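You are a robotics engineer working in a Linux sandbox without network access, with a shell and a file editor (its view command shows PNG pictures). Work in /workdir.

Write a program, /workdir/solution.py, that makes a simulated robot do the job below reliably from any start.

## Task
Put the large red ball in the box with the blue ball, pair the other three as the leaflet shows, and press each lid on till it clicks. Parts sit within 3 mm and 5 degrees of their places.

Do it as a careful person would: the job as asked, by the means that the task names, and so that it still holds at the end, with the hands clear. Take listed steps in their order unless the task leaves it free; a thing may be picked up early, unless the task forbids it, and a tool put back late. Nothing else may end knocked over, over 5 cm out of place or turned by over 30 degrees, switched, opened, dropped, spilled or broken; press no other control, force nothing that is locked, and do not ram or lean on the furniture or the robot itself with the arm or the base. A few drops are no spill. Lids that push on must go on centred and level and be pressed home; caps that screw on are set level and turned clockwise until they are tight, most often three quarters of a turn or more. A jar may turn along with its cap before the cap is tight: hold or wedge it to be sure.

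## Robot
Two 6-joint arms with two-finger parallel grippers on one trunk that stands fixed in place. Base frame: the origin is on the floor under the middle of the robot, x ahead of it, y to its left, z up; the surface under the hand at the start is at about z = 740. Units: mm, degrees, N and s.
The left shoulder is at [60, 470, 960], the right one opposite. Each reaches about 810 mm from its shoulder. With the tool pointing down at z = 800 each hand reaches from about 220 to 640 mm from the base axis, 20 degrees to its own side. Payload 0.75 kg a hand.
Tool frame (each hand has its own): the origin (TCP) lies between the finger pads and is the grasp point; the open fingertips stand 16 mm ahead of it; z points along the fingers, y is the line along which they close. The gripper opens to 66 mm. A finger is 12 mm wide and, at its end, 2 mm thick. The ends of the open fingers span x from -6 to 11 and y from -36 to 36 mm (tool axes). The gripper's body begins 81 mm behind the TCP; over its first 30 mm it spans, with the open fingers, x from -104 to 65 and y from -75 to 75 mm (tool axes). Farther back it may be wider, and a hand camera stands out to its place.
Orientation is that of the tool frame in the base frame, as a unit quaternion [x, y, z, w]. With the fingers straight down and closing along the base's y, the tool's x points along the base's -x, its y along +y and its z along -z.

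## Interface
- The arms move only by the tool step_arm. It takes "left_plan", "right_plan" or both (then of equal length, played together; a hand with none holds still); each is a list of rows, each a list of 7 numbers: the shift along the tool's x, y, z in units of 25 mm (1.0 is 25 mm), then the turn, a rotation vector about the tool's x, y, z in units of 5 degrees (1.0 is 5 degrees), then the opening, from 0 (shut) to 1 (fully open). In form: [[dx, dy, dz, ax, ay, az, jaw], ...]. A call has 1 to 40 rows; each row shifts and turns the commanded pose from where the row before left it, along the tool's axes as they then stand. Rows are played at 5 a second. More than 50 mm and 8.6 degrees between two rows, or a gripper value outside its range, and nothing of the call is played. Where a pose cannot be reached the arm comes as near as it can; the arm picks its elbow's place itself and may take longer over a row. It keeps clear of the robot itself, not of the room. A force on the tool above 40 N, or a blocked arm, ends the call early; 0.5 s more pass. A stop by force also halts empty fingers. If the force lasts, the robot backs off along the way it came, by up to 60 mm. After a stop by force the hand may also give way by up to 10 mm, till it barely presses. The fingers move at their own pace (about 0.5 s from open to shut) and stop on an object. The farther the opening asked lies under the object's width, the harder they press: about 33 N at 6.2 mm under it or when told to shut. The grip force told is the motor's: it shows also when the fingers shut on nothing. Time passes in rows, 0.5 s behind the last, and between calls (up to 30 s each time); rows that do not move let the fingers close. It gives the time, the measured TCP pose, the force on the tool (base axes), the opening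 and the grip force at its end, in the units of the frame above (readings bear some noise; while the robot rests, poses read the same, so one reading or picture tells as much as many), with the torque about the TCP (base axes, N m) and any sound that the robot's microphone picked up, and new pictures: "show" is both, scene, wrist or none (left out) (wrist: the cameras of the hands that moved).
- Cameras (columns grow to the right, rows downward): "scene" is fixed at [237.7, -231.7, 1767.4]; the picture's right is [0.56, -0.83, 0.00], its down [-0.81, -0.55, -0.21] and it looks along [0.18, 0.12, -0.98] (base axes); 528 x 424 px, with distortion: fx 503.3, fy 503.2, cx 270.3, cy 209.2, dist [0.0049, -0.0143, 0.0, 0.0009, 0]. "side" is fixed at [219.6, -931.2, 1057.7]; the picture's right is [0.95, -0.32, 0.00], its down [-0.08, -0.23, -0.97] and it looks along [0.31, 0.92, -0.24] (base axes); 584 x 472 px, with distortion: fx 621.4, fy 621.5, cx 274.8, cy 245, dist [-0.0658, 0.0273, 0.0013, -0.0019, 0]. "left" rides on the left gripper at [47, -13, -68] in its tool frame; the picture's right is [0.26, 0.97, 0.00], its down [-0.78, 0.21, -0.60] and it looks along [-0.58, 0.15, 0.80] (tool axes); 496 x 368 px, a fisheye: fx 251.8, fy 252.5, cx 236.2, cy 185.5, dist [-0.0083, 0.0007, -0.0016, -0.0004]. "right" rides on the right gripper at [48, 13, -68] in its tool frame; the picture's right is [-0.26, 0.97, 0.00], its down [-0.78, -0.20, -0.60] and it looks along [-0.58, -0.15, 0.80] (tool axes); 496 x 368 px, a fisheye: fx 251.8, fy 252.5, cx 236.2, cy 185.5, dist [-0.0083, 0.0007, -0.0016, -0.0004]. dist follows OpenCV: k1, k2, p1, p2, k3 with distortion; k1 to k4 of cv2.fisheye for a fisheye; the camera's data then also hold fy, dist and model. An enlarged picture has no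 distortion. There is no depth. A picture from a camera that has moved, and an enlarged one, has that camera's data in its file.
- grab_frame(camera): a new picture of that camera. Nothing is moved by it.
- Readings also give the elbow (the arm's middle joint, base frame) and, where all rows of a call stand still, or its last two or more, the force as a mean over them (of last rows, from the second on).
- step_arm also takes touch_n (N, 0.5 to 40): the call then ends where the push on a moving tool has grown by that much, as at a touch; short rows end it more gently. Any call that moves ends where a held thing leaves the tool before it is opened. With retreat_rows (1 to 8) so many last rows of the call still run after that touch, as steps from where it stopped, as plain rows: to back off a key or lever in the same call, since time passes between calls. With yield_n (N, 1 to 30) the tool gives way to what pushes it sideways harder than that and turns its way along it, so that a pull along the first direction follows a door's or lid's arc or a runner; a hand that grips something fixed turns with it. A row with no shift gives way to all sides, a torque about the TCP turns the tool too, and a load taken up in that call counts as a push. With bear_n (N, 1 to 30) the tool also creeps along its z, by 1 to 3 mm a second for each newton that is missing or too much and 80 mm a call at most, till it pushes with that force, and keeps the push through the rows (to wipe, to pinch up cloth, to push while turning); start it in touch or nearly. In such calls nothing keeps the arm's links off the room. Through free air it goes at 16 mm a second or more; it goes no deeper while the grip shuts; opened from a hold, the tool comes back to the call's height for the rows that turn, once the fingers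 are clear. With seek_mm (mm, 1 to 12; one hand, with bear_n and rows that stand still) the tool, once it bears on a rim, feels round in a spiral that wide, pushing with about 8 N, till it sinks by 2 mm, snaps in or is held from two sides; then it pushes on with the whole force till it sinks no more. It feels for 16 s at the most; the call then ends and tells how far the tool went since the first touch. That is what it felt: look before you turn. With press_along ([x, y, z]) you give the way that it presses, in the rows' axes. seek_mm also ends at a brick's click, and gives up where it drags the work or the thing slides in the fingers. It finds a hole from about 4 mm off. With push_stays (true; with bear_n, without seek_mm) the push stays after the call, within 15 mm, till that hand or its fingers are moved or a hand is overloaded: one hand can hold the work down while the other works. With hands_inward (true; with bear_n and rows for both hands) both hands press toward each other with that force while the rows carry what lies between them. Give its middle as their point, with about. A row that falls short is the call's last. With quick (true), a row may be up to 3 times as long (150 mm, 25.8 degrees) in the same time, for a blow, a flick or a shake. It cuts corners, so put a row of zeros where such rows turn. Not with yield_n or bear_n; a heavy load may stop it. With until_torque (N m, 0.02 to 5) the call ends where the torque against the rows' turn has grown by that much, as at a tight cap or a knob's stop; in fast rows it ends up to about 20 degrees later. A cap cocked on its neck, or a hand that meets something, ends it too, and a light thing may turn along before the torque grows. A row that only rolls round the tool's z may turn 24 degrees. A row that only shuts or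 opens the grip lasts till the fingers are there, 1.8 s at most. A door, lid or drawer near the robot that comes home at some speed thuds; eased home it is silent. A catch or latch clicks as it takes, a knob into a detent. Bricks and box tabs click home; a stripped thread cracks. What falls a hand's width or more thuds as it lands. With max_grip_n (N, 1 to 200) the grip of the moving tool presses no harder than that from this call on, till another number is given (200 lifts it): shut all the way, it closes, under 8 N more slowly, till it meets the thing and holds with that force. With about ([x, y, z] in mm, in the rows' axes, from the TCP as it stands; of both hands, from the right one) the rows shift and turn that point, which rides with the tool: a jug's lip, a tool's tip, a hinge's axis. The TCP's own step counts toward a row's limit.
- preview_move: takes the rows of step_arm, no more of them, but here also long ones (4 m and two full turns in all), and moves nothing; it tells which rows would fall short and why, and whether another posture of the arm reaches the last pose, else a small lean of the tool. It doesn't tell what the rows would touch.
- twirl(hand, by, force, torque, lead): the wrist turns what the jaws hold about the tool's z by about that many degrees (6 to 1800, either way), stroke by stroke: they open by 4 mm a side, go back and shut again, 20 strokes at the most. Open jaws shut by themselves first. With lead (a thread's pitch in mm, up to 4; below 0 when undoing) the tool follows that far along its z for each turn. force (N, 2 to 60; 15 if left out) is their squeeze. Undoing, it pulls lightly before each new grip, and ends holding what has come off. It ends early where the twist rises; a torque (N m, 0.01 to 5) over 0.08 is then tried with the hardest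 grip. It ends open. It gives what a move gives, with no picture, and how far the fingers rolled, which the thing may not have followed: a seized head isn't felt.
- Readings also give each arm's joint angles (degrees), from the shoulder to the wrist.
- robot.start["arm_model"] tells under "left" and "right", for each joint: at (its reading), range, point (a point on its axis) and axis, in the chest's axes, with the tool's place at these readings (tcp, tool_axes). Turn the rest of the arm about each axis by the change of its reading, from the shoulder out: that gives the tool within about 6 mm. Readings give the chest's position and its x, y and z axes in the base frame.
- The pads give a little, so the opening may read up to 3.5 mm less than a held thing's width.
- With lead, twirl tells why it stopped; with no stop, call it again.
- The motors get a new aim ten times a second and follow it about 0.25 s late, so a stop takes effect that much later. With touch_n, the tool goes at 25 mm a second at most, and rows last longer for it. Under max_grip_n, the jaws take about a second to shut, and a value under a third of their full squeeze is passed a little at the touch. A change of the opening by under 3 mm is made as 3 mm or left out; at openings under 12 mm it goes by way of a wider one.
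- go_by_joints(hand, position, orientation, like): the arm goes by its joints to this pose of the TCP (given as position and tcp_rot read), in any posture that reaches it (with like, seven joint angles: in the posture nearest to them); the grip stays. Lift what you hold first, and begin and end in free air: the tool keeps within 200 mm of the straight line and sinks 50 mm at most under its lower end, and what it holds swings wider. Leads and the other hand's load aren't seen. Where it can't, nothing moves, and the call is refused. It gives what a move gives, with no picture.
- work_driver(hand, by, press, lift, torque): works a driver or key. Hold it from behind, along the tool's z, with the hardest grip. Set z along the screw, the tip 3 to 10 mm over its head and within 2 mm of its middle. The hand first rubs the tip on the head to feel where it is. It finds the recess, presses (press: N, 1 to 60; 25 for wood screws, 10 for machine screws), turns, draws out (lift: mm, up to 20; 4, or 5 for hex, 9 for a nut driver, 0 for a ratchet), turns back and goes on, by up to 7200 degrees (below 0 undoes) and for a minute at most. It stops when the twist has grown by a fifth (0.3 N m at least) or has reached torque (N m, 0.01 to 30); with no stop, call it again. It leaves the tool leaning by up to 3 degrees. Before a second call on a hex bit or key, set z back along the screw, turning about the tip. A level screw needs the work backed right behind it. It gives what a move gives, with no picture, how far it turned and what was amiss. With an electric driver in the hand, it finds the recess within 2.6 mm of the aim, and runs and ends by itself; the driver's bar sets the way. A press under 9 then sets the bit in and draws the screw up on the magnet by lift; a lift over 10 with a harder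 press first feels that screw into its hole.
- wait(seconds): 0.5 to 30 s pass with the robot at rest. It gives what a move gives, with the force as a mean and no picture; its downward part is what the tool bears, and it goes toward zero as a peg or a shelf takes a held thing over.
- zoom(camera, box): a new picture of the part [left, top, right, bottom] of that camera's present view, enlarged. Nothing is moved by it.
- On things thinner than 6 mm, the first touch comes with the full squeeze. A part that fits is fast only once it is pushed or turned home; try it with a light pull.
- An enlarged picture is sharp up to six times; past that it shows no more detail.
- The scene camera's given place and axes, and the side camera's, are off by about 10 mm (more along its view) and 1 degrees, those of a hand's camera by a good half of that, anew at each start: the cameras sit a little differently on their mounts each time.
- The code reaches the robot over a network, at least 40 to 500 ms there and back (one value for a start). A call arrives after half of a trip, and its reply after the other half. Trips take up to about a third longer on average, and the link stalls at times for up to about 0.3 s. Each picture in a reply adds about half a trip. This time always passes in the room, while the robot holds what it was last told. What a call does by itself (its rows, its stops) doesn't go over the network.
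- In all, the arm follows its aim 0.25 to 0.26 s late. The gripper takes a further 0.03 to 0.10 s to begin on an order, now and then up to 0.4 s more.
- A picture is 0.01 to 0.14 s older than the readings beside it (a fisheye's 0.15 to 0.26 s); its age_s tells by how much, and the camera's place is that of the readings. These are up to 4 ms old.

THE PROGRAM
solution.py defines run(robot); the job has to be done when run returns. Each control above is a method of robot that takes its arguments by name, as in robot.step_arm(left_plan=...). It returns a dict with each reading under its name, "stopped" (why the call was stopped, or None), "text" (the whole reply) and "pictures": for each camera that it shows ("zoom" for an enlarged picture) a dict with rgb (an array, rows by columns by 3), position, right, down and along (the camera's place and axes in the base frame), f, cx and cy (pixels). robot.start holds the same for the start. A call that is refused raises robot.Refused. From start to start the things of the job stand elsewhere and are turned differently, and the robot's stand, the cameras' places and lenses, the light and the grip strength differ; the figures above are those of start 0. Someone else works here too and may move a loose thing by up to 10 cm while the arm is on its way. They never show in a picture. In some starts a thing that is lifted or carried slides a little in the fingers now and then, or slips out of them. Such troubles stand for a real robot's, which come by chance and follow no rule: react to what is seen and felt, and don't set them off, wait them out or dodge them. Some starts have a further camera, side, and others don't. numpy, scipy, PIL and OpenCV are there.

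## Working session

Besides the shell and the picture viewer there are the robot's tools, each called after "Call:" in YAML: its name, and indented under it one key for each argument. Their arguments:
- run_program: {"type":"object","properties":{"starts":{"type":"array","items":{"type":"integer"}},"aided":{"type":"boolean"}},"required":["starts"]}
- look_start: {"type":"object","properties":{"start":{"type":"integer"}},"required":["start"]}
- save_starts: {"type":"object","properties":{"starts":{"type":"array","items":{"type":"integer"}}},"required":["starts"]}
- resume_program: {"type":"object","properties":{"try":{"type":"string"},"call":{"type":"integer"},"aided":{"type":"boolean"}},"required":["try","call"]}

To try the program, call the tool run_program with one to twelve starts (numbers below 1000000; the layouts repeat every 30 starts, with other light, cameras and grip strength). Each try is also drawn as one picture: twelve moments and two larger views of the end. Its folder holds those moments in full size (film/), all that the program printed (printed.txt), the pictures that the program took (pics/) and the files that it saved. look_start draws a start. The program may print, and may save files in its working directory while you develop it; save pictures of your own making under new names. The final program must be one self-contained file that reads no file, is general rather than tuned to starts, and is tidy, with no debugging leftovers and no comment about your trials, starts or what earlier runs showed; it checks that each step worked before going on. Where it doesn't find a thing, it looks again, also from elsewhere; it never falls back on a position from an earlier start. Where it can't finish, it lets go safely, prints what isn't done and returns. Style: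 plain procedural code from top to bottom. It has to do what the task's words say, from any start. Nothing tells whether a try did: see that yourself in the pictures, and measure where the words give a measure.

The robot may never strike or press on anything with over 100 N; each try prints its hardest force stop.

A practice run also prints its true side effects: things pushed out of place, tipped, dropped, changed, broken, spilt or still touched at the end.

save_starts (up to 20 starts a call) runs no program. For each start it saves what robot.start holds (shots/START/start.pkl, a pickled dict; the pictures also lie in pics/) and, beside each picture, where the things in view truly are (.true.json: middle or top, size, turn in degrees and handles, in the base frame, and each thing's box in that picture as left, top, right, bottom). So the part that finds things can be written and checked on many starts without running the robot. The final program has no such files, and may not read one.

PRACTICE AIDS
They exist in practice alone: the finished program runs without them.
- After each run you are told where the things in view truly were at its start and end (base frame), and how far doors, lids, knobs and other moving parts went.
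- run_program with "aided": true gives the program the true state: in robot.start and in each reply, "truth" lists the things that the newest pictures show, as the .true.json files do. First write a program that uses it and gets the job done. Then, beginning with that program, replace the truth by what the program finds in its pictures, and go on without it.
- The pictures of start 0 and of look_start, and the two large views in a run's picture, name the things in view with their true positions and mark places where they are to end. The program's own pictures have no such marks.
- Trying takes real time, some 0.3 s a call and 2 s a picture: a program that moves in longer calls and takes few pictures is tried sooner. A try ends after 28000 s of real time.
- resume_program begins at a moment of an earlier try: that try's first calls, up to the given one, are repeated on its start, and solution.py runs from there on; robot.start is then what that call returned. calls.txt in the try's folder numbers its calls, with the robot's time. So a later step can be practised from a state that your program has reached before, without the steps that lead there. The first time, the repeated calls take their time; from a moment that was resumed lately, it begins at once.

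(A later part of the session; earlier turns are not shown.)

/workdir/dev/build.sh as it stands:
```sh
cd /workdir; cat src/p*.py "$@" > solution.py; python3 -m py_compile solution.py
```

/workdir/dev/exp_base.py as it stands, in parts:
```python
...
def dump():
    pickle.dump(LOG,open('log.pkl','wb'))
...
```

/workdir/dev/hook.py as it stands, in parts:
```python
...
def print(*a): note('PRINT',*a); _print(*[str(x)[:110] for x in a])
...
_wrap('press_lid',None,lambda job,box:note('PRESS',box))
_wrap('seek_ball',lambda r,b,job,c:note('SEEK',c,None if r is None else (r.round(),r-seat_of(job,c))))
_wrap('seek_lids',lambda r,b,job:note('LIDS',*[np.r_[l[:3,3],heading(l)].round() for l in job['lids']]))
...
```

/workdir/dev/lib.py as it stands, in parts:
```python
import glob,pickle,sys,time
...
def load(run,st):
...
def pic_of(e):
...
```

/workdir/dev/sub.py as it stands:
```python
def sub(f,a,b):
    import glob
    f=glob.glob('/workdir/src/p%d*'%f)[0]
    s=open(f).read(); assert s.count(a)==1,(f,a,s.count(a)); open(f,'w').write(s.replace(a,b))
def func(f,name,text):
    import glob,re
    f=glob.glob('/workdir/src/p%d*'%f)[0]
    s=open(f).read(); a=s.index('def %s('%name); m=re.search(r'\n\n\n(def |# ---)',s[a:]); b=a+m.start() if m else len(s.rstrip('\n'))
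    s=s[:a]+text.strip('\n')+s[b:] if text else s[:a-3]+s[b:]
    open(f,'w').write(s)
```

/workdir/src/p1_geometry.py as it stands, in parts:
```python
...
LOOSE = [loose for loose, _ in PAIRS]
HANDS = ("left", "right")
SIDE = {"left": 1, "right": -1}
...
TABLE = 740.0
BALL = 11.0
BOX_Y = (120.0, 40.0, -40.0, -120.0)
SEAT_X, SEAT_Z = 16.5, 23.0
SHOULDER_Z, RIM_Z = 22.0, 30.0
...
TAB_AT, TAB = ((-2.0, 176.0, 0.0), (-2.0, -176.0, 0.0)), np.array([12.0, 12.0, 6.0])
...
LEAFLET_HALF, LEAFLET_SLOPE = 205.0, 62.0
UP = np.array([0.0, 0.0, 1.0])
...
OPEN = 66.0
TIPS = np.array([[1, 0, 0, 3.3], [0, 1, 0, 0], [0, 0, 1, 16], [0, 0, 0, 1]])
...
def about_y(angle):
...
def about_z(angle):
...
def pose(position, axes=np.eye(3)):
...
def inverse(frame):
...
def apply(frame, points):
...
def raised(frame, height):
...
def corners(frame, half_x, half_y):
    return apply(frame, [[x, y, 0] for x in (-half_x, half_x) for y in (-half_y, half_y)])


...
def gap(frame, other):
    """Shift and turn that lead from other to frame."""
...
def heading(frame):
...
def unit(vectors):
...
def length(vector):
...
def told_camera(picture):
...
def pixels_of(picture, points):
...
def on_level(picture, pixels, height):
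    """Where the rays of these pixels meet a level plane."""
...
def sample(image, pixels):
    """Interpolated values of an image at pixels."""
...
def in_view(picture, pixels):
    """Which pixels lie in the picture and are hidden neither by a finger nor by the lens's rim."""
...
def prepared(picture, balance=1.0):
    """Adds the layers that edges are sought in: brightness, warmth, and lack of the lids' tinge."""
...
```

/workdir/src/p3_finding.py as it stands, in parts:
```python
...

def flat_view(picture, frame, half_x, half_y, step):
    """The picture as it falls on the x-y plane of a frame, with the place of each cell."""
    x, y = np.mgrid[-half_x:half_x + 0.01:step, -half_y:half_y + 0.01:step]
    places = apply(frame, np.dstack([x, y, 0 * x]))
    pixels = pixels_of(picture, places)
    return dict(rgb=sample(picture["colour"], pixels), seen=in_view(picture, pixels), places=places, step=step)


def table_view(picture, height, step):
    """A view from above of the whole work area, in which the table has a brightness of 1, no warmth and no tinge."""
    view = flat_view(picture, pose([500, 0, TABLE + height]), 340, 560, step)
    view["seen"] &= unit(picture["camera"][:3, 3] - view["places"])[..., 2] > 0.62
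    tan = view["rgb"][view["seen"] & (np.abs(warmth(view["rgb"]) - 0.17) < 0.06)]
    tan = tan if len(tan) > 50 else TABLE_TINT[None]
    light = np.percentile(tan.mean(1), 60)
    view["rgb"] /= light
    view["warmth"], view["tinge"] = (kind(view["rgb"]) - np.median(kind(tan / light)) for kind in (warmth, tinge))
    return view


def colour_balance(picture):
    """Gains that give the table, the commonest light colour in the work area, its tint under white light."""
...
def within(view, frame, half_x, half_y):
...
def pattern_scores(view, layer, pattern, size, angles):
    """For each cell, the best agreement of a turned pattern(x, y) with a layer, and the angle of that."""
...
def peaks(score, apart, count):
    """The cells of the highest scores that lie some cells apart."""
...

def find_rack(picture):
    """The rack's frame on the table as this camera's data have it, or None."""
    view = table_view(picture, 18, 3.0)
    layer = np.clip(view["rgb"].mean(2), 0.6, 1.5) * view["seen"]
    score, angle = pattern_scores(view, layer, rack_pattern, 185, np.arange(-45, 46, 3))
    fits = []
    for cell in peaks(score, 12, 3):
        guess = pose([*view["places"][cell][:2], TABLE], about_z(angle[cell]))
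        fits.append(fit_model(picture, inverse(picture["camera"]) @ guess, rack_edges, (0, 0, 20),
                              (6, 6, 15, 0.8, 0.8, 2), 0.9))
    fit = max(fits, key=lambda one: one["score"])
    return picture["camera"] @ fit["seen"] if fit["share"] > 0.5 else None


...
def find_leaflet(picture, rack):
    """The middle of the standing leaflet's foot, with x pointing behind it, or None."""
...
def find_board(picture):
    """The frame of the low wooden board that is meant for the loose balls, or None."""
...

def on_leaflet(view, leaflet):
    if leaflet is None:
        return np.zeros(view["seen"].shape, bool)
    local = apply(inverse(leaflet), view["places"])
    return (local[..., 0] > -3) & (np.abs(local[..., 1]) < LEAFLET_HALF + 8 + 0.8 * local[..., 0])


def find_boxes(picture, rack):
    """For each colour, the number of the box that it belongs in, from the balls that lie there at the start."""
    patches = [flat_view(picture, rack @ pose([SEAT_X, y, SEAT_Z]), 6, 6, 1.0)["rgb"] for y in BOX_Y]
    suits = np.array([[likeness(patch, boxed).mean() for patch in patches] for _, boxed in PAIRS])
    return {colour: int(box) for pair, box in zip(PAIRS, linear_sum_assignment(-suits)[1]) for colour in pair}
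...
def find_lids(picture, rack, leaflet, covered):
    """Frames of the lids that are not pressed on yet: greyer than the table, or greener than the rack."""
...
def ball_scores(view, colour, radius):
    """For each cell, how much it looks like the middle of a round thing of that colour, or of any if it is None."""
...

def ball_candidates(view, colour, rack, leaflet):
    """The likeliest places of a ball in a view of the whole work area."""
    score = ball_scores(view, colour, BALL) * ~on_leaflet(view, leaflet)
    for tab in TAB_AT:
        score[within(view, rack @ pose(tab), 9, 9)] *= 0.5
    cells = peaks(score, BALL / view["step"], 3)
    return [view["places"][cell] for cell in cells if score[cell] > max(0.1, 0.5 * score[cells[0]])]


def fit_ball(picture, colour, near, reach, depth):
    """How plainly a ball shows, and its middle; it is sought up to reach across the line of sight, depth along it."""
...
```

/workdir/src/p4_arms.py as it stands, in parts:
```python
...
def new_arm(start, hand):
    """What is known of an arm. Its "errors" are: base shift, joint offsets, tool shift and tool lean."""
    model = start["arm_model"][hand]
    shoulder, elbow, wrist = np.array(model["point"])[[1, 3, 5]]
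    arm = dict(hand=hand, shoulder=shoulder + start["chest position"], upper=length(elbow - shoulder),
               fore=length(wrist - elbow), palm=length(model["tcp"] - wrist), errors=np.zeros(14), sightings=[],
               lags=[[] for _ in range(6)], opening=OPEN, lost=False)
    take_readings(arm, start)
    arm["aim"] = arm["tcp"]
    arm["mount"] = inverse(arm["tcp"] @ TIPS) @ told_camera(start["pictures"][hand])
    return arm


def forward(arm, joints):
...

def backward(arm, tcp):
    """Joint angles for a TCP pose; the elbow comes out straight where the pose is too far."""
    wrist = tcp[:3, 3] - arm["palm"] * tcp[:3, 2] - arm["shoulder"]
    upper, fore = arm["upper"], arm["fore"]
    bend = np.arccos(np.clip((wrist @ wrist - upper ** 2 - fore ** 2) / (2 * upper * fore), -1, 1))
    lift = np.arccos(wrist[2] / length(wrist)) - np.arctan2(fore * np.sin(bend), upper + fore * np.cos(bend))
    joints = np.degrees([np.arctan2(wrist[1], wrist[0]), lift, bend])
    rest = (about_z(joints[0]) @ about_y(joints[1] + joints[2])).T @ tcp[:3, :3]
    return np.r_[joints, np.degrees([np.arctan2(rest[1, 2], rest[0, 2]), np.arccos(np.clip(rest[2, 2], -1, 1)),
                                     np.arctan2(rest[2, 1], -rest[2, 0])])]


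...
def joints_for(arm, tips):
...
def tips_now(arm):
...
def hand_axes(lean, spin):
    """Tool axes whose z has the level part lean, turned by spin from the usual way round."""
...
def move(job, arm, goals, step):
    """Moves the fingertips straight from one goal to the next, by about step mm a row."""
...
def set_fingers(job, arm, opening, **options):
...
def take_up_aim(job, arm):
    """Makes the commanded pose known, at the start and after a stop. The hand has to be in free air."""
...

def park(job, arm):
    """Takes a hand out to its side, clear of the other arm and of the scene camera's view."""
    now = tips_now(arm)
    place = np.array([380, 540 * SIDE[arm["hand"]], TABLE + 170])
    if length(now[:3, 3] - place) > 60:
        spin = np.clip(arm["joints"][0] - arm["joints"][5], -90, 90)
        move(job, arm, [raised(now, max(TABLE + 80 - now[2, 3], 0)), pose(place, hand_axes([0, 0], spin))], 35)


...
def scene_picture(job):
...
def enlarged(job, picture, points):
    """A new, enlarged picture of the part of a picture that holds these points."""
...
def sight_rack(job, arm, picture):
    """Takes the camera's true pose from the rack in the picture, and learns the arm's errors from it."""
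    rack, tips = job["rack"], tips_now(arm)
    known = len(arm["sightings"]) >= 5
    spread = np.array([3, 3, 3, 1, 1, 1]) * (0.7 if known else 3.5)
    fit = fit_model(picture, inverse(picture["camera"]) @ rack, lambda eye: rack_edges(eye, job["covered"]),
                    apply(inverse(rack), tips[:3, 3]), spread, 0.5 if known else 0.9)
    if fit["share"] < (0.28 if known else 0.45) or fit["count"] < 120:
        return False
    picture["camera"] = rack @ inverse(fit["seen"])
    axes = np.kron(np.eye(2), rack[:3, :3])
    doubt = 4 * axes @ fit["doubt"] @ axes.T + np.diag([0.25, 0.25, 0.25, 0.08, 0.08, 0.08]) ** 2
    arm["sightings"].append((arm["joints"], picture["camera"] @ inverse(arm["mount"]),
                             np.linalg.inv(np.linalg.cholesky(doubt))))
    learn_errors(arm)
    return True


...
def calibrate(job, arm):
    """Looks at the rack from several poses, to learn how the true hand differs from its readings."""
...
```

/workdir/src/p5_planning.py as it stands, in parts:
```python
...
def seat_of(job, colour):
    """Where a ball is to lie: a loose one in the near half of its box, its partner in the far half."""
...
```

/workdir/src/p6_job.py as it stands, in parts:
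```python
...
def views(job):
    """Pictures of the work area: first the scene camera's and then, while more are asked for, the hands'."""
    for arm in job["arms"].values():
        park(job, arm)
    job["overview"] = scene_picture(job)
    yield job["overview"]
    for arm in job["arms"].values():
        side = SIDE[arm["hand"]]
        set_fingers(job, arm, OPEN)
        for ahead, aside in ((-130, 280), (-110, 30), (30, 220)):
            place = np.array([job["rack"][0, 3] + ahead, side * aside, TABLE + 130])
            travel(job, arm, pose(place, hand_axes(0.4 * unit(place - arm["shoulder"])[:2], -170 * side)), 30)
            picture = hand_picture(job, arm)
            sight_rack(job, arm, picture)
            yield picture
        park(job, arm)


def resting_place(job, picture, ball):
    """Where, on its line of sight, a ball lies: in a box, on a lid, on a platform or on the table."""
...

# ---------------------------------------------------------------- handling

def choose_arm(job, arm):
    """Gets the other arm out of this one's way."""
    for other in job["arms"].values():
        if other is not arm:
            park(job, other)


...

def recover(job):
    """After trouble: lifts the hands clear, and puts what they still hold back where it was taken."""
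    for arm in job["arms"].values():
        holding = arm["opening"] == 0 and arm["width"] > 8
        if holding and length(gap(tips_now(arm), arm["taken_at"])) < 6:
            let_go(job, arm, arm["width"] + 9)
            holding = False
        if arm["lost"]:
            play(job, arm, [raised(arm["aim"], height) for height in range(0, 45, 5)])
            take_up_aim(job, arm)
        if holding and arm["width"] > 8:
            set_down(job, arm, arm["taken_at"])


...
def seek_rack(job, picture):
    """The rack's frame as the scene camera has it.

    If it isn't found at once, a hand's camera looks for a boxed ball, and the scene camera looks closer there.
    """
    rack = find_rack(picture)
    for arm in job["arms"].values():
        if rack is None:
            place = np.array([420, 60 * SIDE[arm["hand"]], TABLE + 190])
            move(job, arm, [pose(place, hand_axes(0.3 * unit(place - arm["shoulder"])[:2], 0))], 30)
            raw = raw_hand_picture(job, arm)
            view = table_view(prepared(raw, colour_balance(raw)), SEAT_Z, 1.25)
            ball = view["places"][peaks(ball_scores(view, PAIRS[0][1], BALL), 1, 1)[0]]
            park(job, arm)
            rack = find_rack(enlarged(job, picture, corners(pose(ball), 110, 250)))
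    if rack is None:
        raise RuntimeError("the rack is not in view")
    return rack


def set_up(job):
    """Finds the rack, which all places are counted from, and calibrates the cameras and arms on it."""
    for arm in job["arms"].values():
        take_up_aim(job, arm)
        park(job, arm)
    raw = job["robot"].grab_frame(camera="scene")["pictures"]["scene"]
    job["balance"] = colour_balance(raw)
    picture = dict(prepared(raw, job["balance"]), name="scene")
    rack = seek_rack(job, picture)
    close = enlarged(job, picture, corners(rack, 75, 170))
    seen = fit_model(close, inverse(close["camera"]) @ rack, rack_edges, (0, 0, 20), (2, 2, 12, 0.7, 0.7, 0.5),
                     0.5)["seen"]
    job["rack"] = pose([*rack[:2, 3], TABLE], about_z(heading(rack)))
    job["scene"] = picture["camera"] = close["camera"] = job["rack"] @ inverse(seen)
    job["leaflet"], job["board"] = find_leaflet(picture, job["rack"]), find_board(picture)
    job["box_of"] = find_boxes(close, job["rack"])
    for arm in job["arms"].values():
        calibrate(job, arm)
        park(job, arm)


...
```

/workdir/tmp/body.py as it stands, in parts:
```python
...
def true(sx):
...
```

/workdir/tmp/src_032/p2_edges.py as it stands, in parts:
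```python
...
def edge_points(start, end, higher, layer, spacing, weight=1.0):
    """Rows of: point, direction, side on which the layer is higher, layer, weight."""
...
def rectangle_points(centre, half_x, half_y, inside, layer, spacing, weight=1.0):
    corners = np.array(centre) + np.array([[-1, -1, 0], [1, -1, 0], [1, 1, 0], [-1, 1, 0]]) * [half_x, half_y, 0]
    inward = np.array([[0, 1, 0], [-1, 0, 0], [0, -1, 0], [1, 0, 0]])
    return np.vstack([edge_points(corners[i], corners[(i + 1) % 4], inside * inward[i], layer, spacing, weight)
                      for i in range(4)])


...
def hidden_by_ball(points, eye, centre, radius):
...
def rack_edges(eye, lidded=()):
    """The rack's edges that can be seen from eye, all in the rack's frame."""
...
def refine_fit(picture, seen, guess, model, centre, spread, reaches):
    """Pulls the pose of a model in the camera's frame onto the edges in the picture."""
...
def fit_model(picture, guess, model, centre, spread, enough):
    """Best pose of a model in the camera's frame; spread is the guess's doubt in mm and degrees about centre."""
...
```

Call:
save_starts:
  starts: [150,157,180,187,210,217,240,247,270,277,300,307,330,337,360,367,390,397,420,427]

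```text
shots/150: start.pkl, pics/000_scene.true.json, pics/000_right.true.json, pics/000_left.true.json, pics/000_side.true.json
shots/157: start.pkl, pics/000_scene.true.json, pics/000_right.true.json, pics/000_left.true.json, pics/000_side.true.json
shots/180: start.pkl, pics/000_scene.true.json, pics/000_right.true.json, pics/000_left.true.json, pics/000_side.true.json
shots/187: start.pkl, pics/000_scene.true.json, pics/000_right.true.json, pics/000_left.true.json, pics/000_side.true.json
shots/210: start.pkl, pics/000_scene.true.json, pics/000_right.true.json, pics/000_left.true.json, pics/000_side.true.json
shots/217: start.pkl, pics/000_scene.true.json, pics/000_right.true.json, pics/000_left.true.json, pics/000_side.true.json
shots/240: start.pkl, pics/000_scene.true.json, pics/000_right.true.json, pics/000_left.true.json, pics/000_side.true.json
shots/247: start.pkl, pics/000_scene.true.json, pics/000_right.true.json, pics/000_left.true.json, pics/000_side.true.json
shots/270: start.pkl, pics/000_scene.true.json, pics/000_right.true.json, pics/000_left.true.json, pics/000_side.true.json
shots/277: start.pkl, pics/000_scene.true.json, pics/000_right.true.json, pics/000_left.true.json, pics/000_side.true.json
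shots/300: start.pkl, pics/000_scene.true.json, pics/000_right.true.json, pics/000_left.true.json, pics/000_side.true.json
shots/307: start.pkl, pics/000_scene.true.json, pics/000_right.true.json, pics/000_left.true.json, pics/000_side.true.json
shots/330: start.pkl, pics/000_scene.true.json, pics/000_right.true.json, pics/000_left.true.json, pics/000_side.true.json
shots/337: start.pkl, pics/000_scene.true.json, pics/000_right.true.json, pics/000_left.true.json, pics/000_side.true.json
shots/360: start.pkl, pics/000_scene.true.json, pics/000_right.true.json, pics/000_left.true.json, pics/000_side.true.json
shots/367: start.pkl, pics/000_scene.true.json, pics/000_right.true.json, pics/000_left.true.json, pics/000_side.true.json
shots/390: start.pkl, pics/000_scene.true.json, pics/000_right.true.json, pics/000_left.true.json, pics/000_side.true.json
shots/397: start.pkl, pics/000_scene.true.json, pics/000_right.true.json, pics/000_left.true.json, pics/000_side.true.json
shots/420: start.pkl, pics/000_scene.true.json, pics/000_right.true.json, pics/000_left.true.json, pics/000_side.true.json
shots/427: start.pkl, pics/000_scene.true.json, pics/000_right.true.json, pics/000_left.true.json, pics/000_side.true.json
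```

```bash
cd /workdir && cat > tmp/cams.py <<'E'
import pickle,numpy as np,os
P=[]
for s in sorted(map(int,os.listdir('/workdir/shots'))):
    S=pickle.load(open(f'/workdir/shots/{s}/start.pkl','rb')); p=S['pictures']['scene']; P.append([s,*p['position'],p['f'],np.degrees(np.arcsin(-p['along'][2])),'side' in S['pictures']])
P=np.array(P).round().astype(int)
print(len(P)); o=np.argsort(P[:,5]); print(P[o[:22]].tolist())
E
python3 tmp/cams.py
```

```text
150
[[37, 381, 693, 1381, 438, 37, 1], [90, 344, -808, 1399, 470, 39, 1], [30, 245, -778, 1432, 569, 40, 1], [67, 414, 905, 1685, 579, 42, 1], [93, 202, -678, 1499, 520, 47, 1], [157, 333, 556, 1543, 579, 51, 1], [120, 822, -378, 1583, 428, 58, 1], [397, 116, -160, 1721, 526, 64, 1], [247, 78, -92, 1713, 495, 65, 1], [390, 118, 163, 1717, 486, 65, 1], [13, 256, -304, 1697, 555, 65, 1], [12, 98, 47, 1656, 510, 66, 1], [41, -8, -162, 1694, 485, 66, 1], [95, 744, 32, 1666, 553, 66, 1], [48, 739, 46, 1720, 492, 67, 1], [307, 100, -82, 1723, 484, 67, 1], [108, 314, -354, 1703, 468, 68, 1], [100, 183, -213, 1709, 480, 68, 1], [62, 581, 310, 1631, 497, 68, 1], [65, -18, -91, 1994, 579, 68, 1], [24, 220, 307, 1750, 579, 68, 1], [6, 67, -35, 1738, 515, 69, 1]]
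```

```bash
cd /workdir && python3 - <<'E'
import cv2,numpy as np
ims=[cv2.imread(f'shots/{s}/pics/000_scene.png') for s in (30,67,90,93,157,120)]
cv2.imwrite('tmp/m.png',np.vstack([np.hstack(ims[:3]),np.hstack(ims[3:])]))
E
ls dev; head -c 700 shots/30/pics/000_scene.true.json
```

```text
a1.py
a2.py
a3.py
a4.py
a5.py
a6.py
bias.py
build.sh
cache.py
e0.py
e1.py
e2.py
e3.py
e4.py
exp_base.py
f1.py
g1.py
g2.py
geo.py
hook.py
j1.py
j2.py
j3.py
j4.py
lib.py
low.py
mkres.py
mont.py
moves.py
plan1.py
plan2.py
res.py
s1.py
s2.py
s3.py
scn.py
show.py
showb.py
sub.py
tr.py
trk.py
truth.py
{"time_s": 0.0, "things": [{"name": "sample box", "centre": [485.0, 30.0, 759.0], "size": [48.0, 74.0, 22.0], "yaw": -90.0, "tilt": 0, "foot_top_z": [748.0, 770.0], "box": [224, 165, 269, 194]}, {"name": "large ball", "centre": [502.0, 30.0, 763.0], "size": [22.0, 22.0, 22.0], "yaw": -90.0, "tilt": 0, "foot_top_z": [752.0, 774.0], "box": [248, 170, 260, 180]}, {"name": "sample box", "centre": [485.0, -50.0, 759.0], "size": [48.0, 74.0, 22.0], "yaw": -90.0, "tilt": 0, "foot_top_z": [748.0, 770.0], "box": [236, 190, 284, 222]}, {"name": "large ball", "centre": [502.0, -50.0, 763.0], "size": [22.0, 22.0, 22.0], "yaw": -90.0, "tilt": 0, "foot_top_z": [752.0, 774.0], "box": [263, 196, 274, 207]},
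```

View /workdir/tmp/m.png

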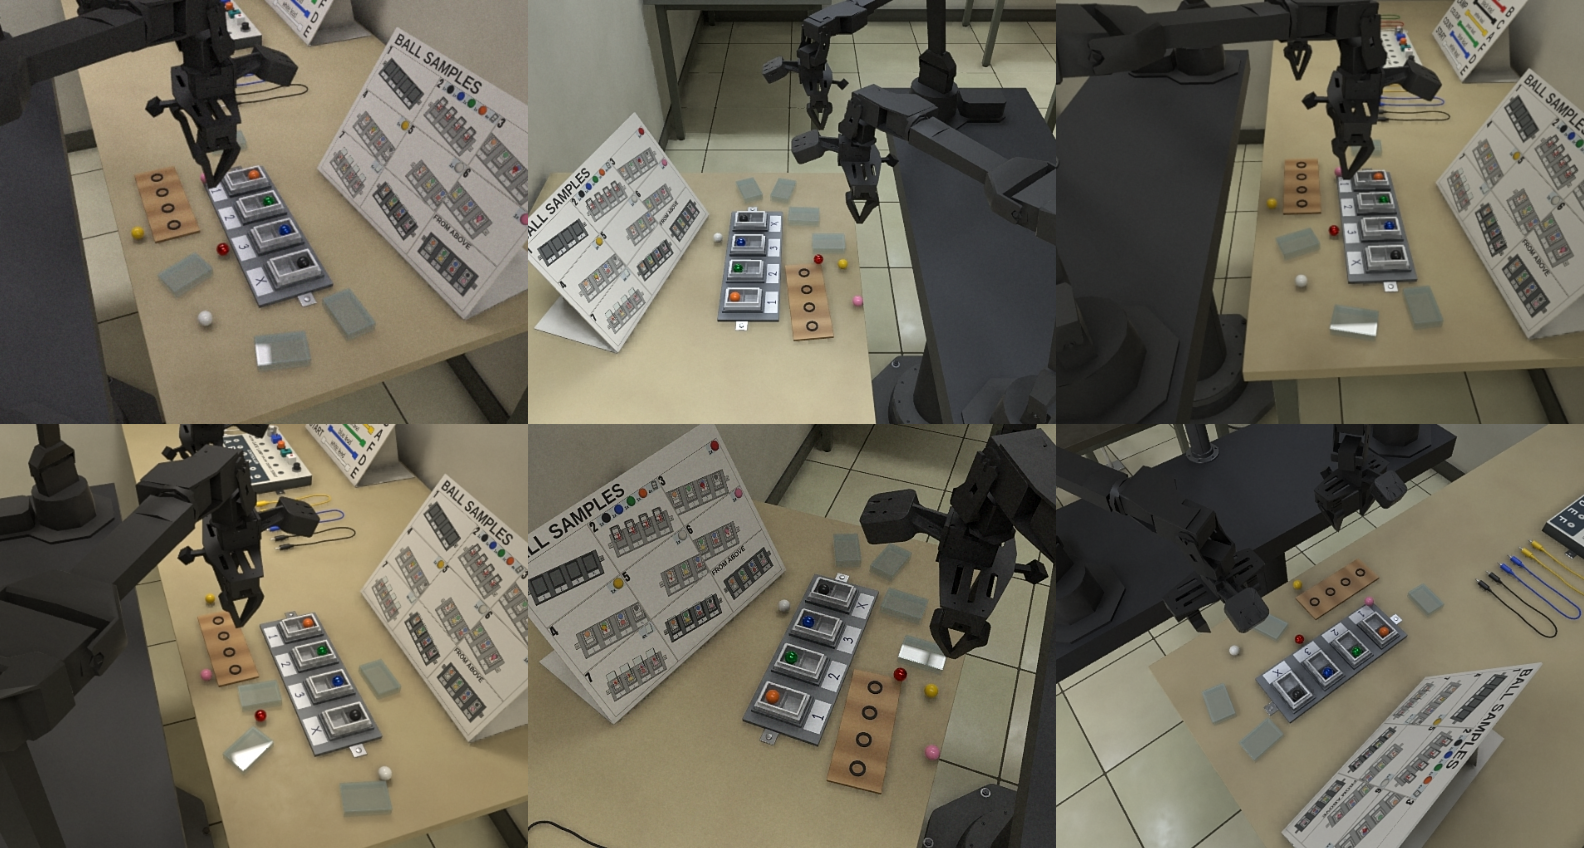

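```bash
cd /workdir && cp -r src tmp/src_034 && python3 - <<'E'
import sys; sys.path.insert(0,'dev')
from sub import *
func(3,'flat_view','''
def flat_view(picture, frame, half_x, half_y, step):
    """The picture as it falls on the x-y plane of a frame, with the place of each cell."""
    x, y = np.mgrid[-half_x:half_x + 0.01:step, -half_y:half_y + 0.01:step]
    places = apply(frame, np.dstack([x, y, 0 * x]))
    pixels = pixels_of(picture, places)
    return dict(rgb=sample(picture["colour"], pixels), seen=in_view(picture, pixels), places=places, step=step,
                eye=picture["camera"][:3, 3])
''')
sub(3,'''def table_view(picture, height, step):''','''def table_view(picture, height, step, axes=np.eye(3)):''')
sub(3,'''    view = flat_view(picture, pose([500, 0, TABLE + height]), 340, 560, step)
    view["seen"] &= unit(picture["camera"][:3, 3] - view["places"])[..., 2] > 0.62
''','''    middle = [500, 0, TABLE + height]
    view = flat_view(picture, pose(middle, axes), 340, 560, step)
    steep = unit(view["eye"] - view["places"])[..., 2] > (0.62 if picture.get("model") == "fisheye" else 0.4)
    view["seen"] &= steep & within(view, pose(middle), 341, 561)
''')
func(3,'find_rack','''
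def best_along_row(picture, fit, centre, spread):
    """As the boxes repeat, a fit of the rack may be a box off; this gives the best of it and its neighbours."""
    shifted = [fit["seen"] @ pose([0, way * (BOX_Y[0] - BOX_Y[1]), 0]) for way in (0, -1, 1)]
    fits = [refine_fit(picture, seen, seen, rack_edges, np.array(centre), np.array(spread), (4, 3, 2.5, 2.5))
            for seen in shifted]
    best = max(fits, key=lambda one: one["score"])
    return best if best["score"] > 1.08 * fits[0]["score"] else fit


def find_rack(picture):
    """The rack's frame as this camera's data have it, or None. It is sought where both arms reach."""
    view = table_view(picture, 18, 3.0)
    layer = np.clip(view["rgb"].mean(2), 0.6, 1.5) * view["seen"]
    score, angle = pattern_scores(view, layer, rack_pattern, 185, np.arange(-45, 46, 3))
    centre, spread, fits = (0, 0, 20), (6, 6, 15, 0.8, 0.8, 2), []
    for cell in peaks(score + within(view, pose([450, 0, TABLE]), 150, 200), 12, 4):
        guess = pose([*view["places"][cell][:2], TABLE], about_z(angle[cell]))
        fits.append(fit_model(picture, inverse(picture["camera"]) @ guess, rack_edges, centre, spread, 0.9))
    fit = best_along_row(picture, max(fits, key=lambda one: one["score"]), centre, spread)
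    return picture["camera"] @ fit["seen"] if fit["share"] > 0.45 else None
''')
func(3,'on_leaflet','''
def on_leaflet(view, leaflet):
    """Which cells lie behind the leaflet, as the camera sees them."""
    if leaflet is None:
        return np.zeros(view["seen"].shape, bool)
    sheet = inverse(leaflet @ pose([0, 0, 0], about_y(-LEAFLET_SLOPE)))
    local, eye = apply(sheet, view["places"]), apply(sheet, view["eye"])
    crossing = local + (eye - local) * np.minimum(local[..., 2:], 0) / np.minimum(local[..., 2:] - eye[2], -1)
    behind = apply(inverse(leaflet), view["places"])[..., 0]
    return (behind > -3) & (np.abs(crossing[..., 1]) < LEAFLET_HALF + 8 + 0.5 * behind)
''')
func(3,'ball_candidates','''
def ball_view(picture):
    """A view of the whole work area that is shortened along a slanting line of sight, so that balls stay round."""
    sight = -UP if picture.get("model") == "fisheye" else picture["camera"][:3, 2]
    level = unit(sight * [1, 1, 0])
    return table_view(picture, BALL + 4, 1.25, np.eye(3) - (1 / sight[2] + 1) * np.outer(level, level))


def ball_candidates(view, colour, rack, leaflet):
    """The likeliest places of a ball."""
    score = ball_scores(view, colour, BALL) * ~on_leaflet(view, leaflet)
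    for tab in TAB_AT:
        score[within(view, rack @ pose(tab), 9, 9)] *= 0.5
    cells = peaks(score, BALL / view["step"], 3)
    return [view["places"][cell] for cell in cells if score[cell] > max(0.1, 0.5 * score[cells[0]])]
''')
E
cat dev/scn.py | head -60
```

```text
# scene cases: saved starts (arms not parked) with truth in the program's frame
import sys; sys.path.insert(0,'/workdir/dev')
exec(open('/workdir/dev/lib.py').read())
from truth import truth
def cases(sel=None):
    for c in pickle.load(open('/workdir/tmp/cache.pkl','rb')):
        if sel is not None and c['s'] not in sel: continue
        T=truth(c['s']); bx=np.array([t['centre'] for t in T if t['name']=='sample box'])
        if len(bx)<4: 
            bx=np.array([t['centre'] for k in (0,30,60) for t in truth(c['s']%30+k) if t['name']=='sample box']); bx=np.unique(bx,axis=0)
            if len(bx)!=4: continue
        rack=pose([*bx.mean(0)[:2],TABLE]); p=prepared(c['raw'],c['bal']); p['camera']=rack@inverse(c['seen']); p['name']='scene'
        yield c['s'],p,rack,c['truth'],T
```

```bash
cd /workdir && cat > dev/ev.py <<'E'
# ev.py starts... : scene finders on saved starts against the truth
import sys,json,os; sys.path.insert(0,'/workdir/dev')
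exec(open('/workdir/dev/lib.py').read())
cv2.setNumThreads(1)
def things(s,cams=('scene',)): return [t for c in cams if os.path.exists(f'/workdir/shots/{s}/pics/000_{c}.true.json') for t in json.load(open(f'/workdir/shots/{s}/pics/000_{c}.true.json'))['things']]
def true_rack(s):
    bx=np.array([t['centre'] for k in (0,30,60,90) for t in things(s%30+k,('scene','side')) if t['name']=='sample box'])
    return pose([bx[:,0].mean(),(bx[:,1].min()+bx[:,1].max())/2,TABLE])
def one(s):
    raw=pickle.load(open(f'/workdir/shots/{s}/start.pkl','rb'))['pictures']['scene']
    p=dict(prepared(raw,colour_balance(raw)),name='scene'); R=true_rack(s); r=find_rack(p)
    if r is None: return dict(s=s,rack=None)
    p['camera']=R@inverse(r)@p['camera']; lf=find_leaflet(p,R); bd=find_board(p); T=things(s)
    B=np.array([t['centre'] for t in T if 'ball' in t['name'] and t['centre'][2]<762]); Ld=np.array([t['centre'] for t in T if 'lid' in t['name']]).reshape(-1,3)
    v=ball_view(p); ranks=[]
    for c in LOOSE:
        cs=ball_candidates(v,c,R,lf); ok=[i for i,x in enumerate(cs) if len(B) and np.linalg.norm(pixels_of(p,B)-pixels_of(p,x),axis=1).min()<3]
        ranks.append(ok[0] if ok else -1)
    lids=find_lids(p,R,lf,set()); e=[round(np.linalg.norm(Ld[:,:2]-l[:2,3],axis=1).min()) if len(Ld) else 99 for l in lids]
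    f=lambda x:None if x is None else np.r_[x[:2,3],heading(x)].round().astype(int).tolist()
    return dict(s=s,rack=gap(r,R).round().astype(int).tolist(),leaf=f(lf),board=f(bd),boxes=[find_boxes(p,R)[c] for c in LOOSE]==[2,1,0,3],balls=ranks,nb=len(B),lids=e,nl=len(Ld))
if __name__=='__main__':
    from multiprocessing import Pool
    S=[int(a) for a in sys.argv[1:]] or sorted(map(int,os.listdir('/workdir/shots')))
    with Pool(2) as P: R=P.map(one,S,1)
    if len(S)<25:
        for r in R: print(*r.values())
    else:
        pickle.dump(R,open('/workdir/tmp/ev.pkl','wb'))
        for r in R:
            same=[x for x in R if x['s']%30==r['s']%30 and x['rack']]
            def odd(k):
                vs=[x[k] for x in same if x[k]]
                return r[k] is None or (np.abs(np.median(vs,0)-r[k])>[9,25,4]).any()
            if r['rack'] is None or max(map(abs,r['rack'][:2]))>38 or odd('leaf') or not r['boxes'] or max(r['lids']+[0])>7: print(*r.values())
        ok=[r for r in R if r['rack']]
        print(len(R),'balls found',sum(x>=0 for r in ok for x in r['balls']),'first',sum(x==0 for r in ok for x in r['balls']),'of',sum(r['nb'] for r in ok),'lids',sum(x<8 for r in ok for x in r['lids']),'of',sum(r['nl'] for r in ok),'boards',sum(r['board'] is not None for r in ok))
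E
OMP_NUM_THREADS=1 python3 dev/ev.py 0 60 30 90 120 7 37 67 157 3 33 93
```

```text
0 [17, -5, -6, 0, -1, 0] [661, -170, 8] [328, 37, 0] True [0, 0, 0, 0] 4 [0, 3] 4
60 [3, -17, -2, -1, 0, 0] [658, -170, 6] [331, 40, 0] True [0, 0, 0, 0] 4 [2, 1, 0, 0] 4
30 [9, 16, 17, 1, -1, 0] [661, -170, 8] [331, 37, 0] True [0, 0, 1, -1] 4 [1, 1, 1] 4
90 [9, 14, 24, 1, 0, -1] [661, -170, 8] [331, 37, 0] True [0, 0, 0, 0] 4 [1, 0, 1] 4
120 [-3, 10, 17, 0, 1, 0] [655, -158, 6] [334, 37, 0] True [0, 0, 0, 0] 4 [4, 1, 1] 4
7 [9, 7, 9, 1, 0, -1] [703, 52, -18] [400, 115, 6] True [0, 0, 0, 0] 4 [0, 1, 0, 1] 4
37 [5, 26, 20, 0, 0, 0] [703, 43, -18] [400, 121, 6] True [0, 0, -1, 0] 4 [0, 3, 1] 4
67 [3, 19, -16, 1, 0, 0] [703, 43, -18] [400, 121, 6] True [0, 0, 1, 0] 4 [2, 1, 1, 1] 4
157 [-2, -14, 17, -1, 0, 1] [703, 43, -18] [400, 121, 6] True [0, 0, 1, 0] 4 [1, 2, 1, 0] 4
3 [-8, 18, -11, 1, 0, 0] [664, -98, 2] [328, 40, 0] True [0, 0, 0, 0] 4 [0, 1, 1, 3] 4
33 [-2, 3, -11, 0, 0, 0] [664, -110, 2] [331, 37, 0] True [0, 0, 0, 0] 4 [1, 1, 1, 0] 4
93 [-6, -20, -22, -2, 0, 0] [664, -89, 2] [328, 37, 3] True [0, 0, 0, 0] 4 [5, 2, 2, 1] 4
```

```bash
cd /workdir && time OMP_NUM_THREADS=1 python3 dev/ev.py
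```

```text
24 [3, -1, 14, 0, 0, 0] [643, 151, -4] None False [0, 0, -1, 0] 4 [1, 1, 3] 4
79 [-11, -1, 1, 0, 1, 0] [547, 265, 0] [331, 139, 0] True [0, 0, 0, 1] 4 [1, 1, 1] 4
240 [1, 9, 3, 1, 0, 0] [547, -356, -1] [331, 40, 0] True [0, 0, 0, 0] 4 [0, 4] 4
390 [-14, 8, 8, 0, 0, 0] [661, -176, 6] [328, 40, 0] False [0, 0, 0, -1] 4 [1, 4] 4
150 balls found 539 first 534 of 600 lids 474 of 600 boards 127
real	3m21.797s
user	6m29.282s
sys	0m6.747s
```

```bash
cd /workdir && python3 - <<'E'
import cv2,numpy as np
ims=[cv2.resize(cv2.imread(f'shots/{s}/pics/000_scene.png'),None,fx=.7,fy=.7,interpolation=cv2.INTER_AREA) for s in (24,79,240,390)]
cv2.imwrite('tmp/m.png',np.hstack(ims))
import pickle,os
np.set_printoptions(suppress=True)
P=np.array([pickle.load(open(f'shots/{s}/start.pkl','rb'))['pictures']['side']['position'] for s in range(90)])
print(np.percentile(P,[0,10,30,50,70,90,100],axis=0).round())
E
```

```text
[[ -291. -1139.  1041.]
 [ -199.  -866.  1064.]
 [   84.  -787.  1123.]
 [  196.   346.  1164.]
 [  290.   763.  1206.]
 [  392.   857.  1232.]
 [  531.   949.  1329.]]
```

View /workdir/tmp/m.png

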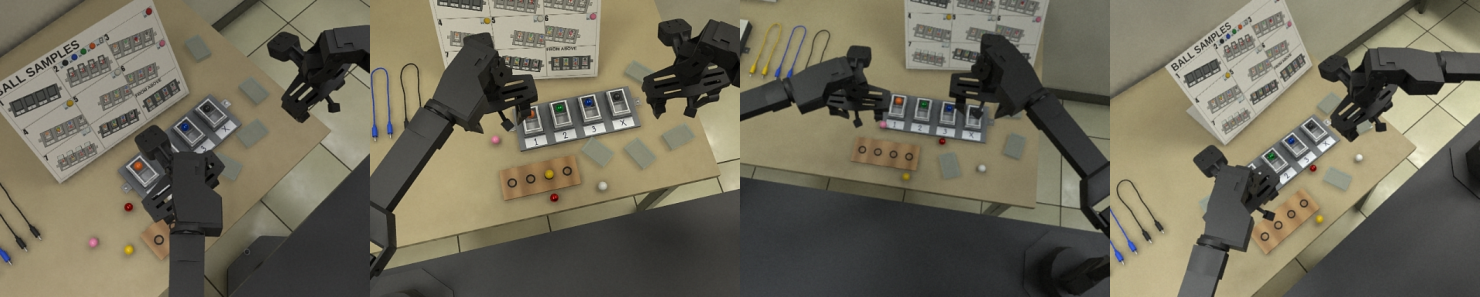

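```bash
cd /workdir && python3 - <<'E'
import sys; sys.path.insert(0,'dev')
from sub import *
sub(4,'''    arm["mount"] = inverse(arm["tcp"] @ TIPS) @ told_camera(start["pictures"][hand])
''','''    arm["mount"] = inverse(arm["tcp"] @ TIPS) @ told_camera(start["pictures"][hand])
    eye = np.array(start["pictures"]["scene"]["position"])
    arm["aside"] = min(range(0, 81, 20), key=lambda swing: hidden_share(arm, swing, eye) + swing / 2000)
''')
sub(4,'''def backward(arm, tcp):''','''def backward(arm, tcp):''')
sub(4,'''def park(job, arm):
    """Takes a hand out to its side, clear of the other arm and of the scene camera's view."""
    now = tips_now(arm)
    place = np.array([380, 540 * SIDE[arm["hand"]], TABLE + 170])
    if length(now[:3, 3] - place) > 60:
        spin = np.clip(arm["joints"][0] - arm["joints"][5], -90, 90)
        move(job, arm, [raised(now, max(TABLE + 80 - now[2, 3], 0)), pose(place, hand_axes([0, 0], spin))], 35)
''','''def parking_place(arm, swing):
    side = SIDE[arm["hand"]]
    return arm["shoulder"] * [1, 1, 0] + about_z(side * swing) @ [320, 70 * side, TABLE + 170]


def hidden_share(arm, swing, eye):
    """How much of the work area a parked arm hides from the eye."""
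    tips = parking_place(arm, swing)
    joints = joints_for(arm, pose(tips, hand_axes([0, 0], 0)))
    elbow = arm["shoulder"] + arm["upper"] * (about_z(joints[0]) @ about_y(joints[1]))[:, 2]
    wrist = tips + arm["palm"] * UP
    area = np.mgrid[260:661:25, -360:361:30, TABLE:TABLE + 1].reshape(3, -1).T
    links = ((arm["shoulder"], elbow, 55), (elbow, wrist, 55), (wrist, tips + 100 * UP, 105))
    return np.any([hidden_by_ball(area, eye, centre, radius)
                   for start, end, radius in links for centre in np.linspace(start, end, 8)], 0).mean()


def park(job, arm, swing=0):
    """Takes a hand out to its side, clear of the other arm; with a swing, the arm turns that much farther out."""
    now = tips_now(arm)
    if length(now[:3, 3] - parking_place(arm, swing)) > 60:
        axes = hand_axes([0, 0], np.clip(arm["joints"][0] - arm["joints"][5], -75, 75))
        goals = [pose(parking_place(arm, angle), axes) for angle in sorted({0, swing})]
        move(job, arm, [raised(now, max(TABLE + 80 - now[2, 3], 0))] + goals, 35)


def clear_view(job):
    """Gets both arms out of the scene camera's view."""
    for arm in job["arms"].values():
        park(job, arm, arm["aside"])


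def choose_arm(job, arm):
    """Gets the other arm out of this one's way, and this one back to the front if it has turned out."""
    for other in job["arms"].values():
        if (other is arm) == (abs(tips_now(other)[1, 3]) > 590):
            park(job, other)
''')
func(6,'choose_arm','')
E
grep -n "handling" -A4 src/p6_job.py | head
```

```text
(no output)
```

```bash
cd /workdir && python3 - <<'E'
import sys; sys.path.insert(0,'dev')
from sub import *
sub(6,'--- handlin\n\n\n','--- handling\n\n')
sub(6,'''    for arm in job["arms"].values():
        park(job, arm)
    job["overview"] = scene_picture(job)''','''    clear_view(job)
    job["overview"] = scene_picture(job)''')
sub(6,'''        side = SIDE[arm["hand"]]
        set_fingers(job, arm, OPEN)
''','''        side = SIDE[arm["hand"]]
        choose_arm(job, arm)
        set_fingers(job, arm, OPEN)
''')
sub(6,'''            yield picture
        park(job, arm)
''','''            yield picture
''')
func(6,'seek_ball','''
def look_into_box(job, picture, colour):
    """How plainly a ball shows about its seat, through the mouth of its box, and its middle."""
    seat = seat_of(job, colour)
    if not in_view(picture, pixels_of(picture, seat)):
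        return 0.0, seat
    close = enlarged(job, picture, corners(pose(seat), 30, 30))
    mouth = corners(job["rack"] @ pose([0, BOX_Y[job["box_of"][colour]], RIM_Z]), 28.8, 15.8)
    mask = np.zeros(close["free"].shape, np.uint8)
    close["free"] &= cv2.fillConvexPoly(mask, np.rint(pixels_of(close, mouth)).astype(np.int32), 1) > 0
    return fit_ball(close, colour, seat, 8, 2)


def seek_ball(job, colour):
    """A ball's place, or None. The places of the other loose things are brought up to date too."""
    for picture in views(job):
        view = ball_view(picture)
        if picture["name"] == "scene":
            job["lids"] = find_lids(picture, job["rack"], job["leaflet"], job["covered"])
            job["balls"] = {other: place for other in LOOSE if other != colour
                            for place in ball_candidates(view, other, job["rack"], job["leaflet"])[:1]}
        best = look_into_box(job, picture, colour)
        if best[0] < 0.3 and colour in LOOSE:
            for place in ball_candidates(view, colour, job["rack"], job["leaflet"]):
                close = enlarged(job, picture, corners(pose(place), 30, 30))
                best = max(best, fit_ball(close, colour, place, 8, 2), key=first)
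                if best[0] > 0.55:
                    break
        if best[0] >= 0.3:
            job["balls"][colour] = resting_place(job, picture, best[1])
            return job["balls"][colour]
    return None
''')
sub(6,'''            place = np.array([420, 60 * SIDE[arm["hand"]], TABLE + 190])
''','''            place = np.array([420, 60 * SIDE[arm["hand"]], TABLE + 190])
            choose_arm(job, arm)
''')
sub(6,'''            park(job, arm)
            rack = find_rack(''','''            clear_view(job)
            rack = find_rack(''')
sub(6,'''            view = table_view(prepared(raw, colour_balance(raw)), SEAT_Z, 1.25)
''','''            view = ball_view(prepared(raw, colour_balance(raw)))
''')
sub(6,'''        take_up_aim(job, arm)
        park(job, arm)
    raw =''','''        take_up_aim(job, arm)
    clear_view(job)
    raw =''')
sub(6,'''        calibrate(job, arm)
        park(job, arm)
''','''        choose_arm(job, arm)
        calibrate(job, arm)
''')
sub(6,'''        recover(job)
        for arm in job["arms"].values():
            park(job, arm)
''','''        recover(job)
        clear_view(job)
''')
sub(4,'''    spread = np.array([3, 3, 3, 1, 1, 1]) * (0.7 if known else 3.5)
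    fit = fit_model(picture, inverse(picture["camera"]) @ rack, lambda eye: rack_edges(eye, job["covered"]),
                    apply(inverse(rack), tips[:3, 3]), spread, 0.5 if known else 0.9)
''','''    centre, spread = apply(inverse(rack), tips[:3, 3]), np.array([3, 3, 3, 1, 1, 1]) * (0.7 if known else 3.5)
    fit = fit_model(picture, inverse(picture["camera"]) @ rack, lambda eye: rack_edges(eye, job["covered"]),
                    centre, spread, 0.5 if known else 0.9)
    if not arm["sightings"]:
        fit = best_along_row(picture, fit, centre, spread)
''')
E
sh dev/build.sh dev/hook.py
cat > tmp/a.py <<'E'
import sys,re; sys.path.insert(0,'/workdir/dev')
exec(open('/workdir/dev/lib.py').read())
import os
for s in sorted(map(int,os.listdir('/workdir/shots'))):
    S=pickle.load(open(f'/workdir/shots/{s}/start.pkl','rb')); eye=np.array(S['pictures']['scene']['position'])
    for h in HANDS:
        a=new_arm(S,h)
        if a['aside']: print(s,eye.round(),h,a['aside'],np.array([hidden_share(a,w,eye) for w in range(0,81,20)]))
# seat looks with the mask
R={}
for run,sts in ((34,(31,32,33,34,35,36,37,38)),):
 for st in sts:
  L,EV=load(run,st); job=pickle.load(open(EV[0]['dir']+'/job.pkl','rb'))
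  for e in [e for e in EV if e['kind']=='ball' and e['colour'] and e['reach']==8 and length(e['near']-seat_of(job,e['colour']))<.01 and not(st==37 and e['colour'] in('pink','black'))]:
    p=pic_of(e); enlarged=lambda job,picture,points:p
    pl,b=look_into_box(job,p,e['colour'])
    R.setdefault((e['colour'],e['plain']>.3),[]).append(pl)
    if e['plain']>.3:
        f=lambda b:(on_level(p,pixels_of(p,b),763)-e['near'])[:2]
        if length(f(b)-f(e['ball']))>.5 or st==37: print(st,e['colour'],round(e['plain'],2),round(pl,2),f(e['ball']),f(b))
for k in sorted(R): print(k,np.percentile(R[k],[0,50,100]))
E
python3 tmp/a.py
```

```text
30 [ 245. -778. 1432.] right 40 [0.66 0.27 0.   0.   0.  ]
37 [ 381.  693. 1381.] left 40 [0.47 0.04 0.   0.   0.  ]
67 [ 414.  905. 1685.] left 40 [0.23 0.04 0.   0.   0.  ]
90 [ 344. -808. 1399.] right 40 [0.78 0.26 0.   0.   0.  ]
93 [ 202. -678. 1499.] right 40 [0.32 0.04 0.   0.   0.  ]
157 [ 333.  556. 1543.] left 20 [0.03 0.   0.   0.   0.  ]
32 white 0.79 0.48 [-0.34  0.19] [ 2.66 -0.48]
32 white 0.79 0.47 [-0.35  0.19] [ 2.66 -0.54]
32 black 0.48 0.24 [-0.18 -0.56] [-0.75  0.19]
34 green 0.69 0.35 [ 0.1  -0.15] [-0.36  0.5 ]
34 black 0.62 0.35 [0.5  0.19] [-0.2  -0.26]
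36 red 0.66 0.36 [-0.91  0.37] [-0.32  0.17]
36 red 0.65 0.36 [-0.91  0.39] [-0.31  0.17]
37 red 0.61 0.0 [0.35 0.38] [1.2 0.1]
37 yellow 0.77 0.0 [ 0.58 -0.32] [1.8  0.17]
37 white 0.74 0.0 [-0.51  0.36] [6.31 2.31]
37 red 0.6 0.0 [0.35 0.38] [1.2 0.1]
37 blue 0.68 0.37 [-0.15 -0.12] [-0.14 -0.04]
37 yellow 0.77 0.0 [ 0.58 -0.33] [1.8  0.17]
37 green 0.63 0.34 [ 0.15 -0.17] [0.22 0.05]
37 white 0.74 0.0 [-0.51  0.36] [6.31 2.31]
37 orange 0.78 0.42 [-0.12  0.04] [-0.1   0.07]
38 green 0.62 0.24 [0.15 0.28] [-0.83  0.01]
('black', np.True_) [0.21 0.33 0.38]
('blue', np.True_) [0.27 0.38 0.46]
('green', np.True_) [0.22 0.34 0.4 ]
('orange', np.True_) [0.3  0.42 0.46]
('pink', np.False_) [0. 0. 0.]
('pink', np.True_) [0.37 0.42 0.44]
('red', np.False_) [0. 0. 0.]
('red', np.True_) [0.   0.37 0.41]
('white', np.False_) [0. 0. 0.]
('white', np.True_) [0.   0.42 0.48]
('yellow', np.False_) [0. 0. 0.]
('yellow', np.True_) [0.   0.38 0.43]
```

```bash
cd /workdir && python3 - <<'E'
import sys; sys.path.insert(0,'dev')
from sub import *
sub(1,'''    return apply(frame, [[x, y, 0] for x in (-half_x, half_x) for y in (-half_y, half_y)])''','''    return apply(frame, np.array([[-1, -1, 0], [1, -1, 0], [1, 1, 0], [-1, 1, 0]]) * [half_x, half_y, 0])''')
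sub(2,'''    corners = np.array(centre) + np.array([[-1, -1, 0], [1, -1, 0], [1, 1, 0], [-1, 1, 0]]) * [half_x, half_y, 0]
''','''    points = corners(pose(centre), half_x, half_y)
''')
sub(2,'edge_points(corners[i], corners[(i + 1) % 4],','edge_points(points[i], points[(i + 1) % 4],')
E
python3 tmp/a.py | tail -n +7; python3 dev/tr.py 34 37 0 190 | tail -8
```

```text
32 white 0.79 0.0 [-0.34  0.19] [ 2.68 -0.35]
32 white 0.79 0.0 [-0.35  0.19] [ 2.62 -0.34]
34 black 0.62 0.57 [0.5  0.19] [-0.11 -0.36]
37 red 0.61 0.44 [0.35 0.38] [0.39 0.42]
37 yellow 0.77 0.58 [ 0.58 -0.32] [ 0.57 -0.3 ]
37 white 0.74 0.52 [-0.51  0.36] [-0.5   0.38]
37 red 0.6 0.43 [0.35 0.38] [0.37 0.39]
37 blue 0.68 0.5 [-0.15 -0.12] [-0.15 -0.11]
37 yellow 0.77 0.58 [ 0.58 -0.33] [ 0.57 -0.31]
37 green 0.63 0.45 [ 0.15 -0.17] [ 0.14 -0.15]
37 white 0.74 0.52 [-0.51  0.36] [-0.5   0.38]
37 orange 0.78 0.6 [-0.12  0.04] [-0.11  0.07]
('black', np.True_) [0.48 0.57 0.67]
('blue', np.True_) [0.5  0.77 0.84]
('green', np.True_) [0.45 0.64 0.72]
('orange', np.True_) [0.6  0.78 0.83]
('pink', np.False_) [0. 0. 0.]
('pink', np.True_) [0.73 0.85 0.88]
('red', np.False_) [0. 0. 0.]
('red', np.True_) [0.43 0.68 0.78]
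('white', np.False_) [0. 0. 0.]
('white', np.True_) [0.   0.81 0.88]
('yellow', np.False_) [0. 0. 0.]
('yellow', np.True_) [0.58 0.79 0.83]
173 new0(0,1,41)
174 new0(0,2,24)
176 new0(1,-1,13)
177 new0(0,1,13)
178 new0(1,0,13)
179 new0(1,0,11)
180 new0(0,0,11)
182 old0(-1,0,0) new0(0,0,0)
```

```bash
cd /workdir && python3 dev/show.py 34 32 2 1.1 $(grep "ball white 0.79" runs/034_start32/notes.txt | sed 's/\[\([0-9]*\)\].*/\1/' | tail -1)
```

```text
(no output)
```

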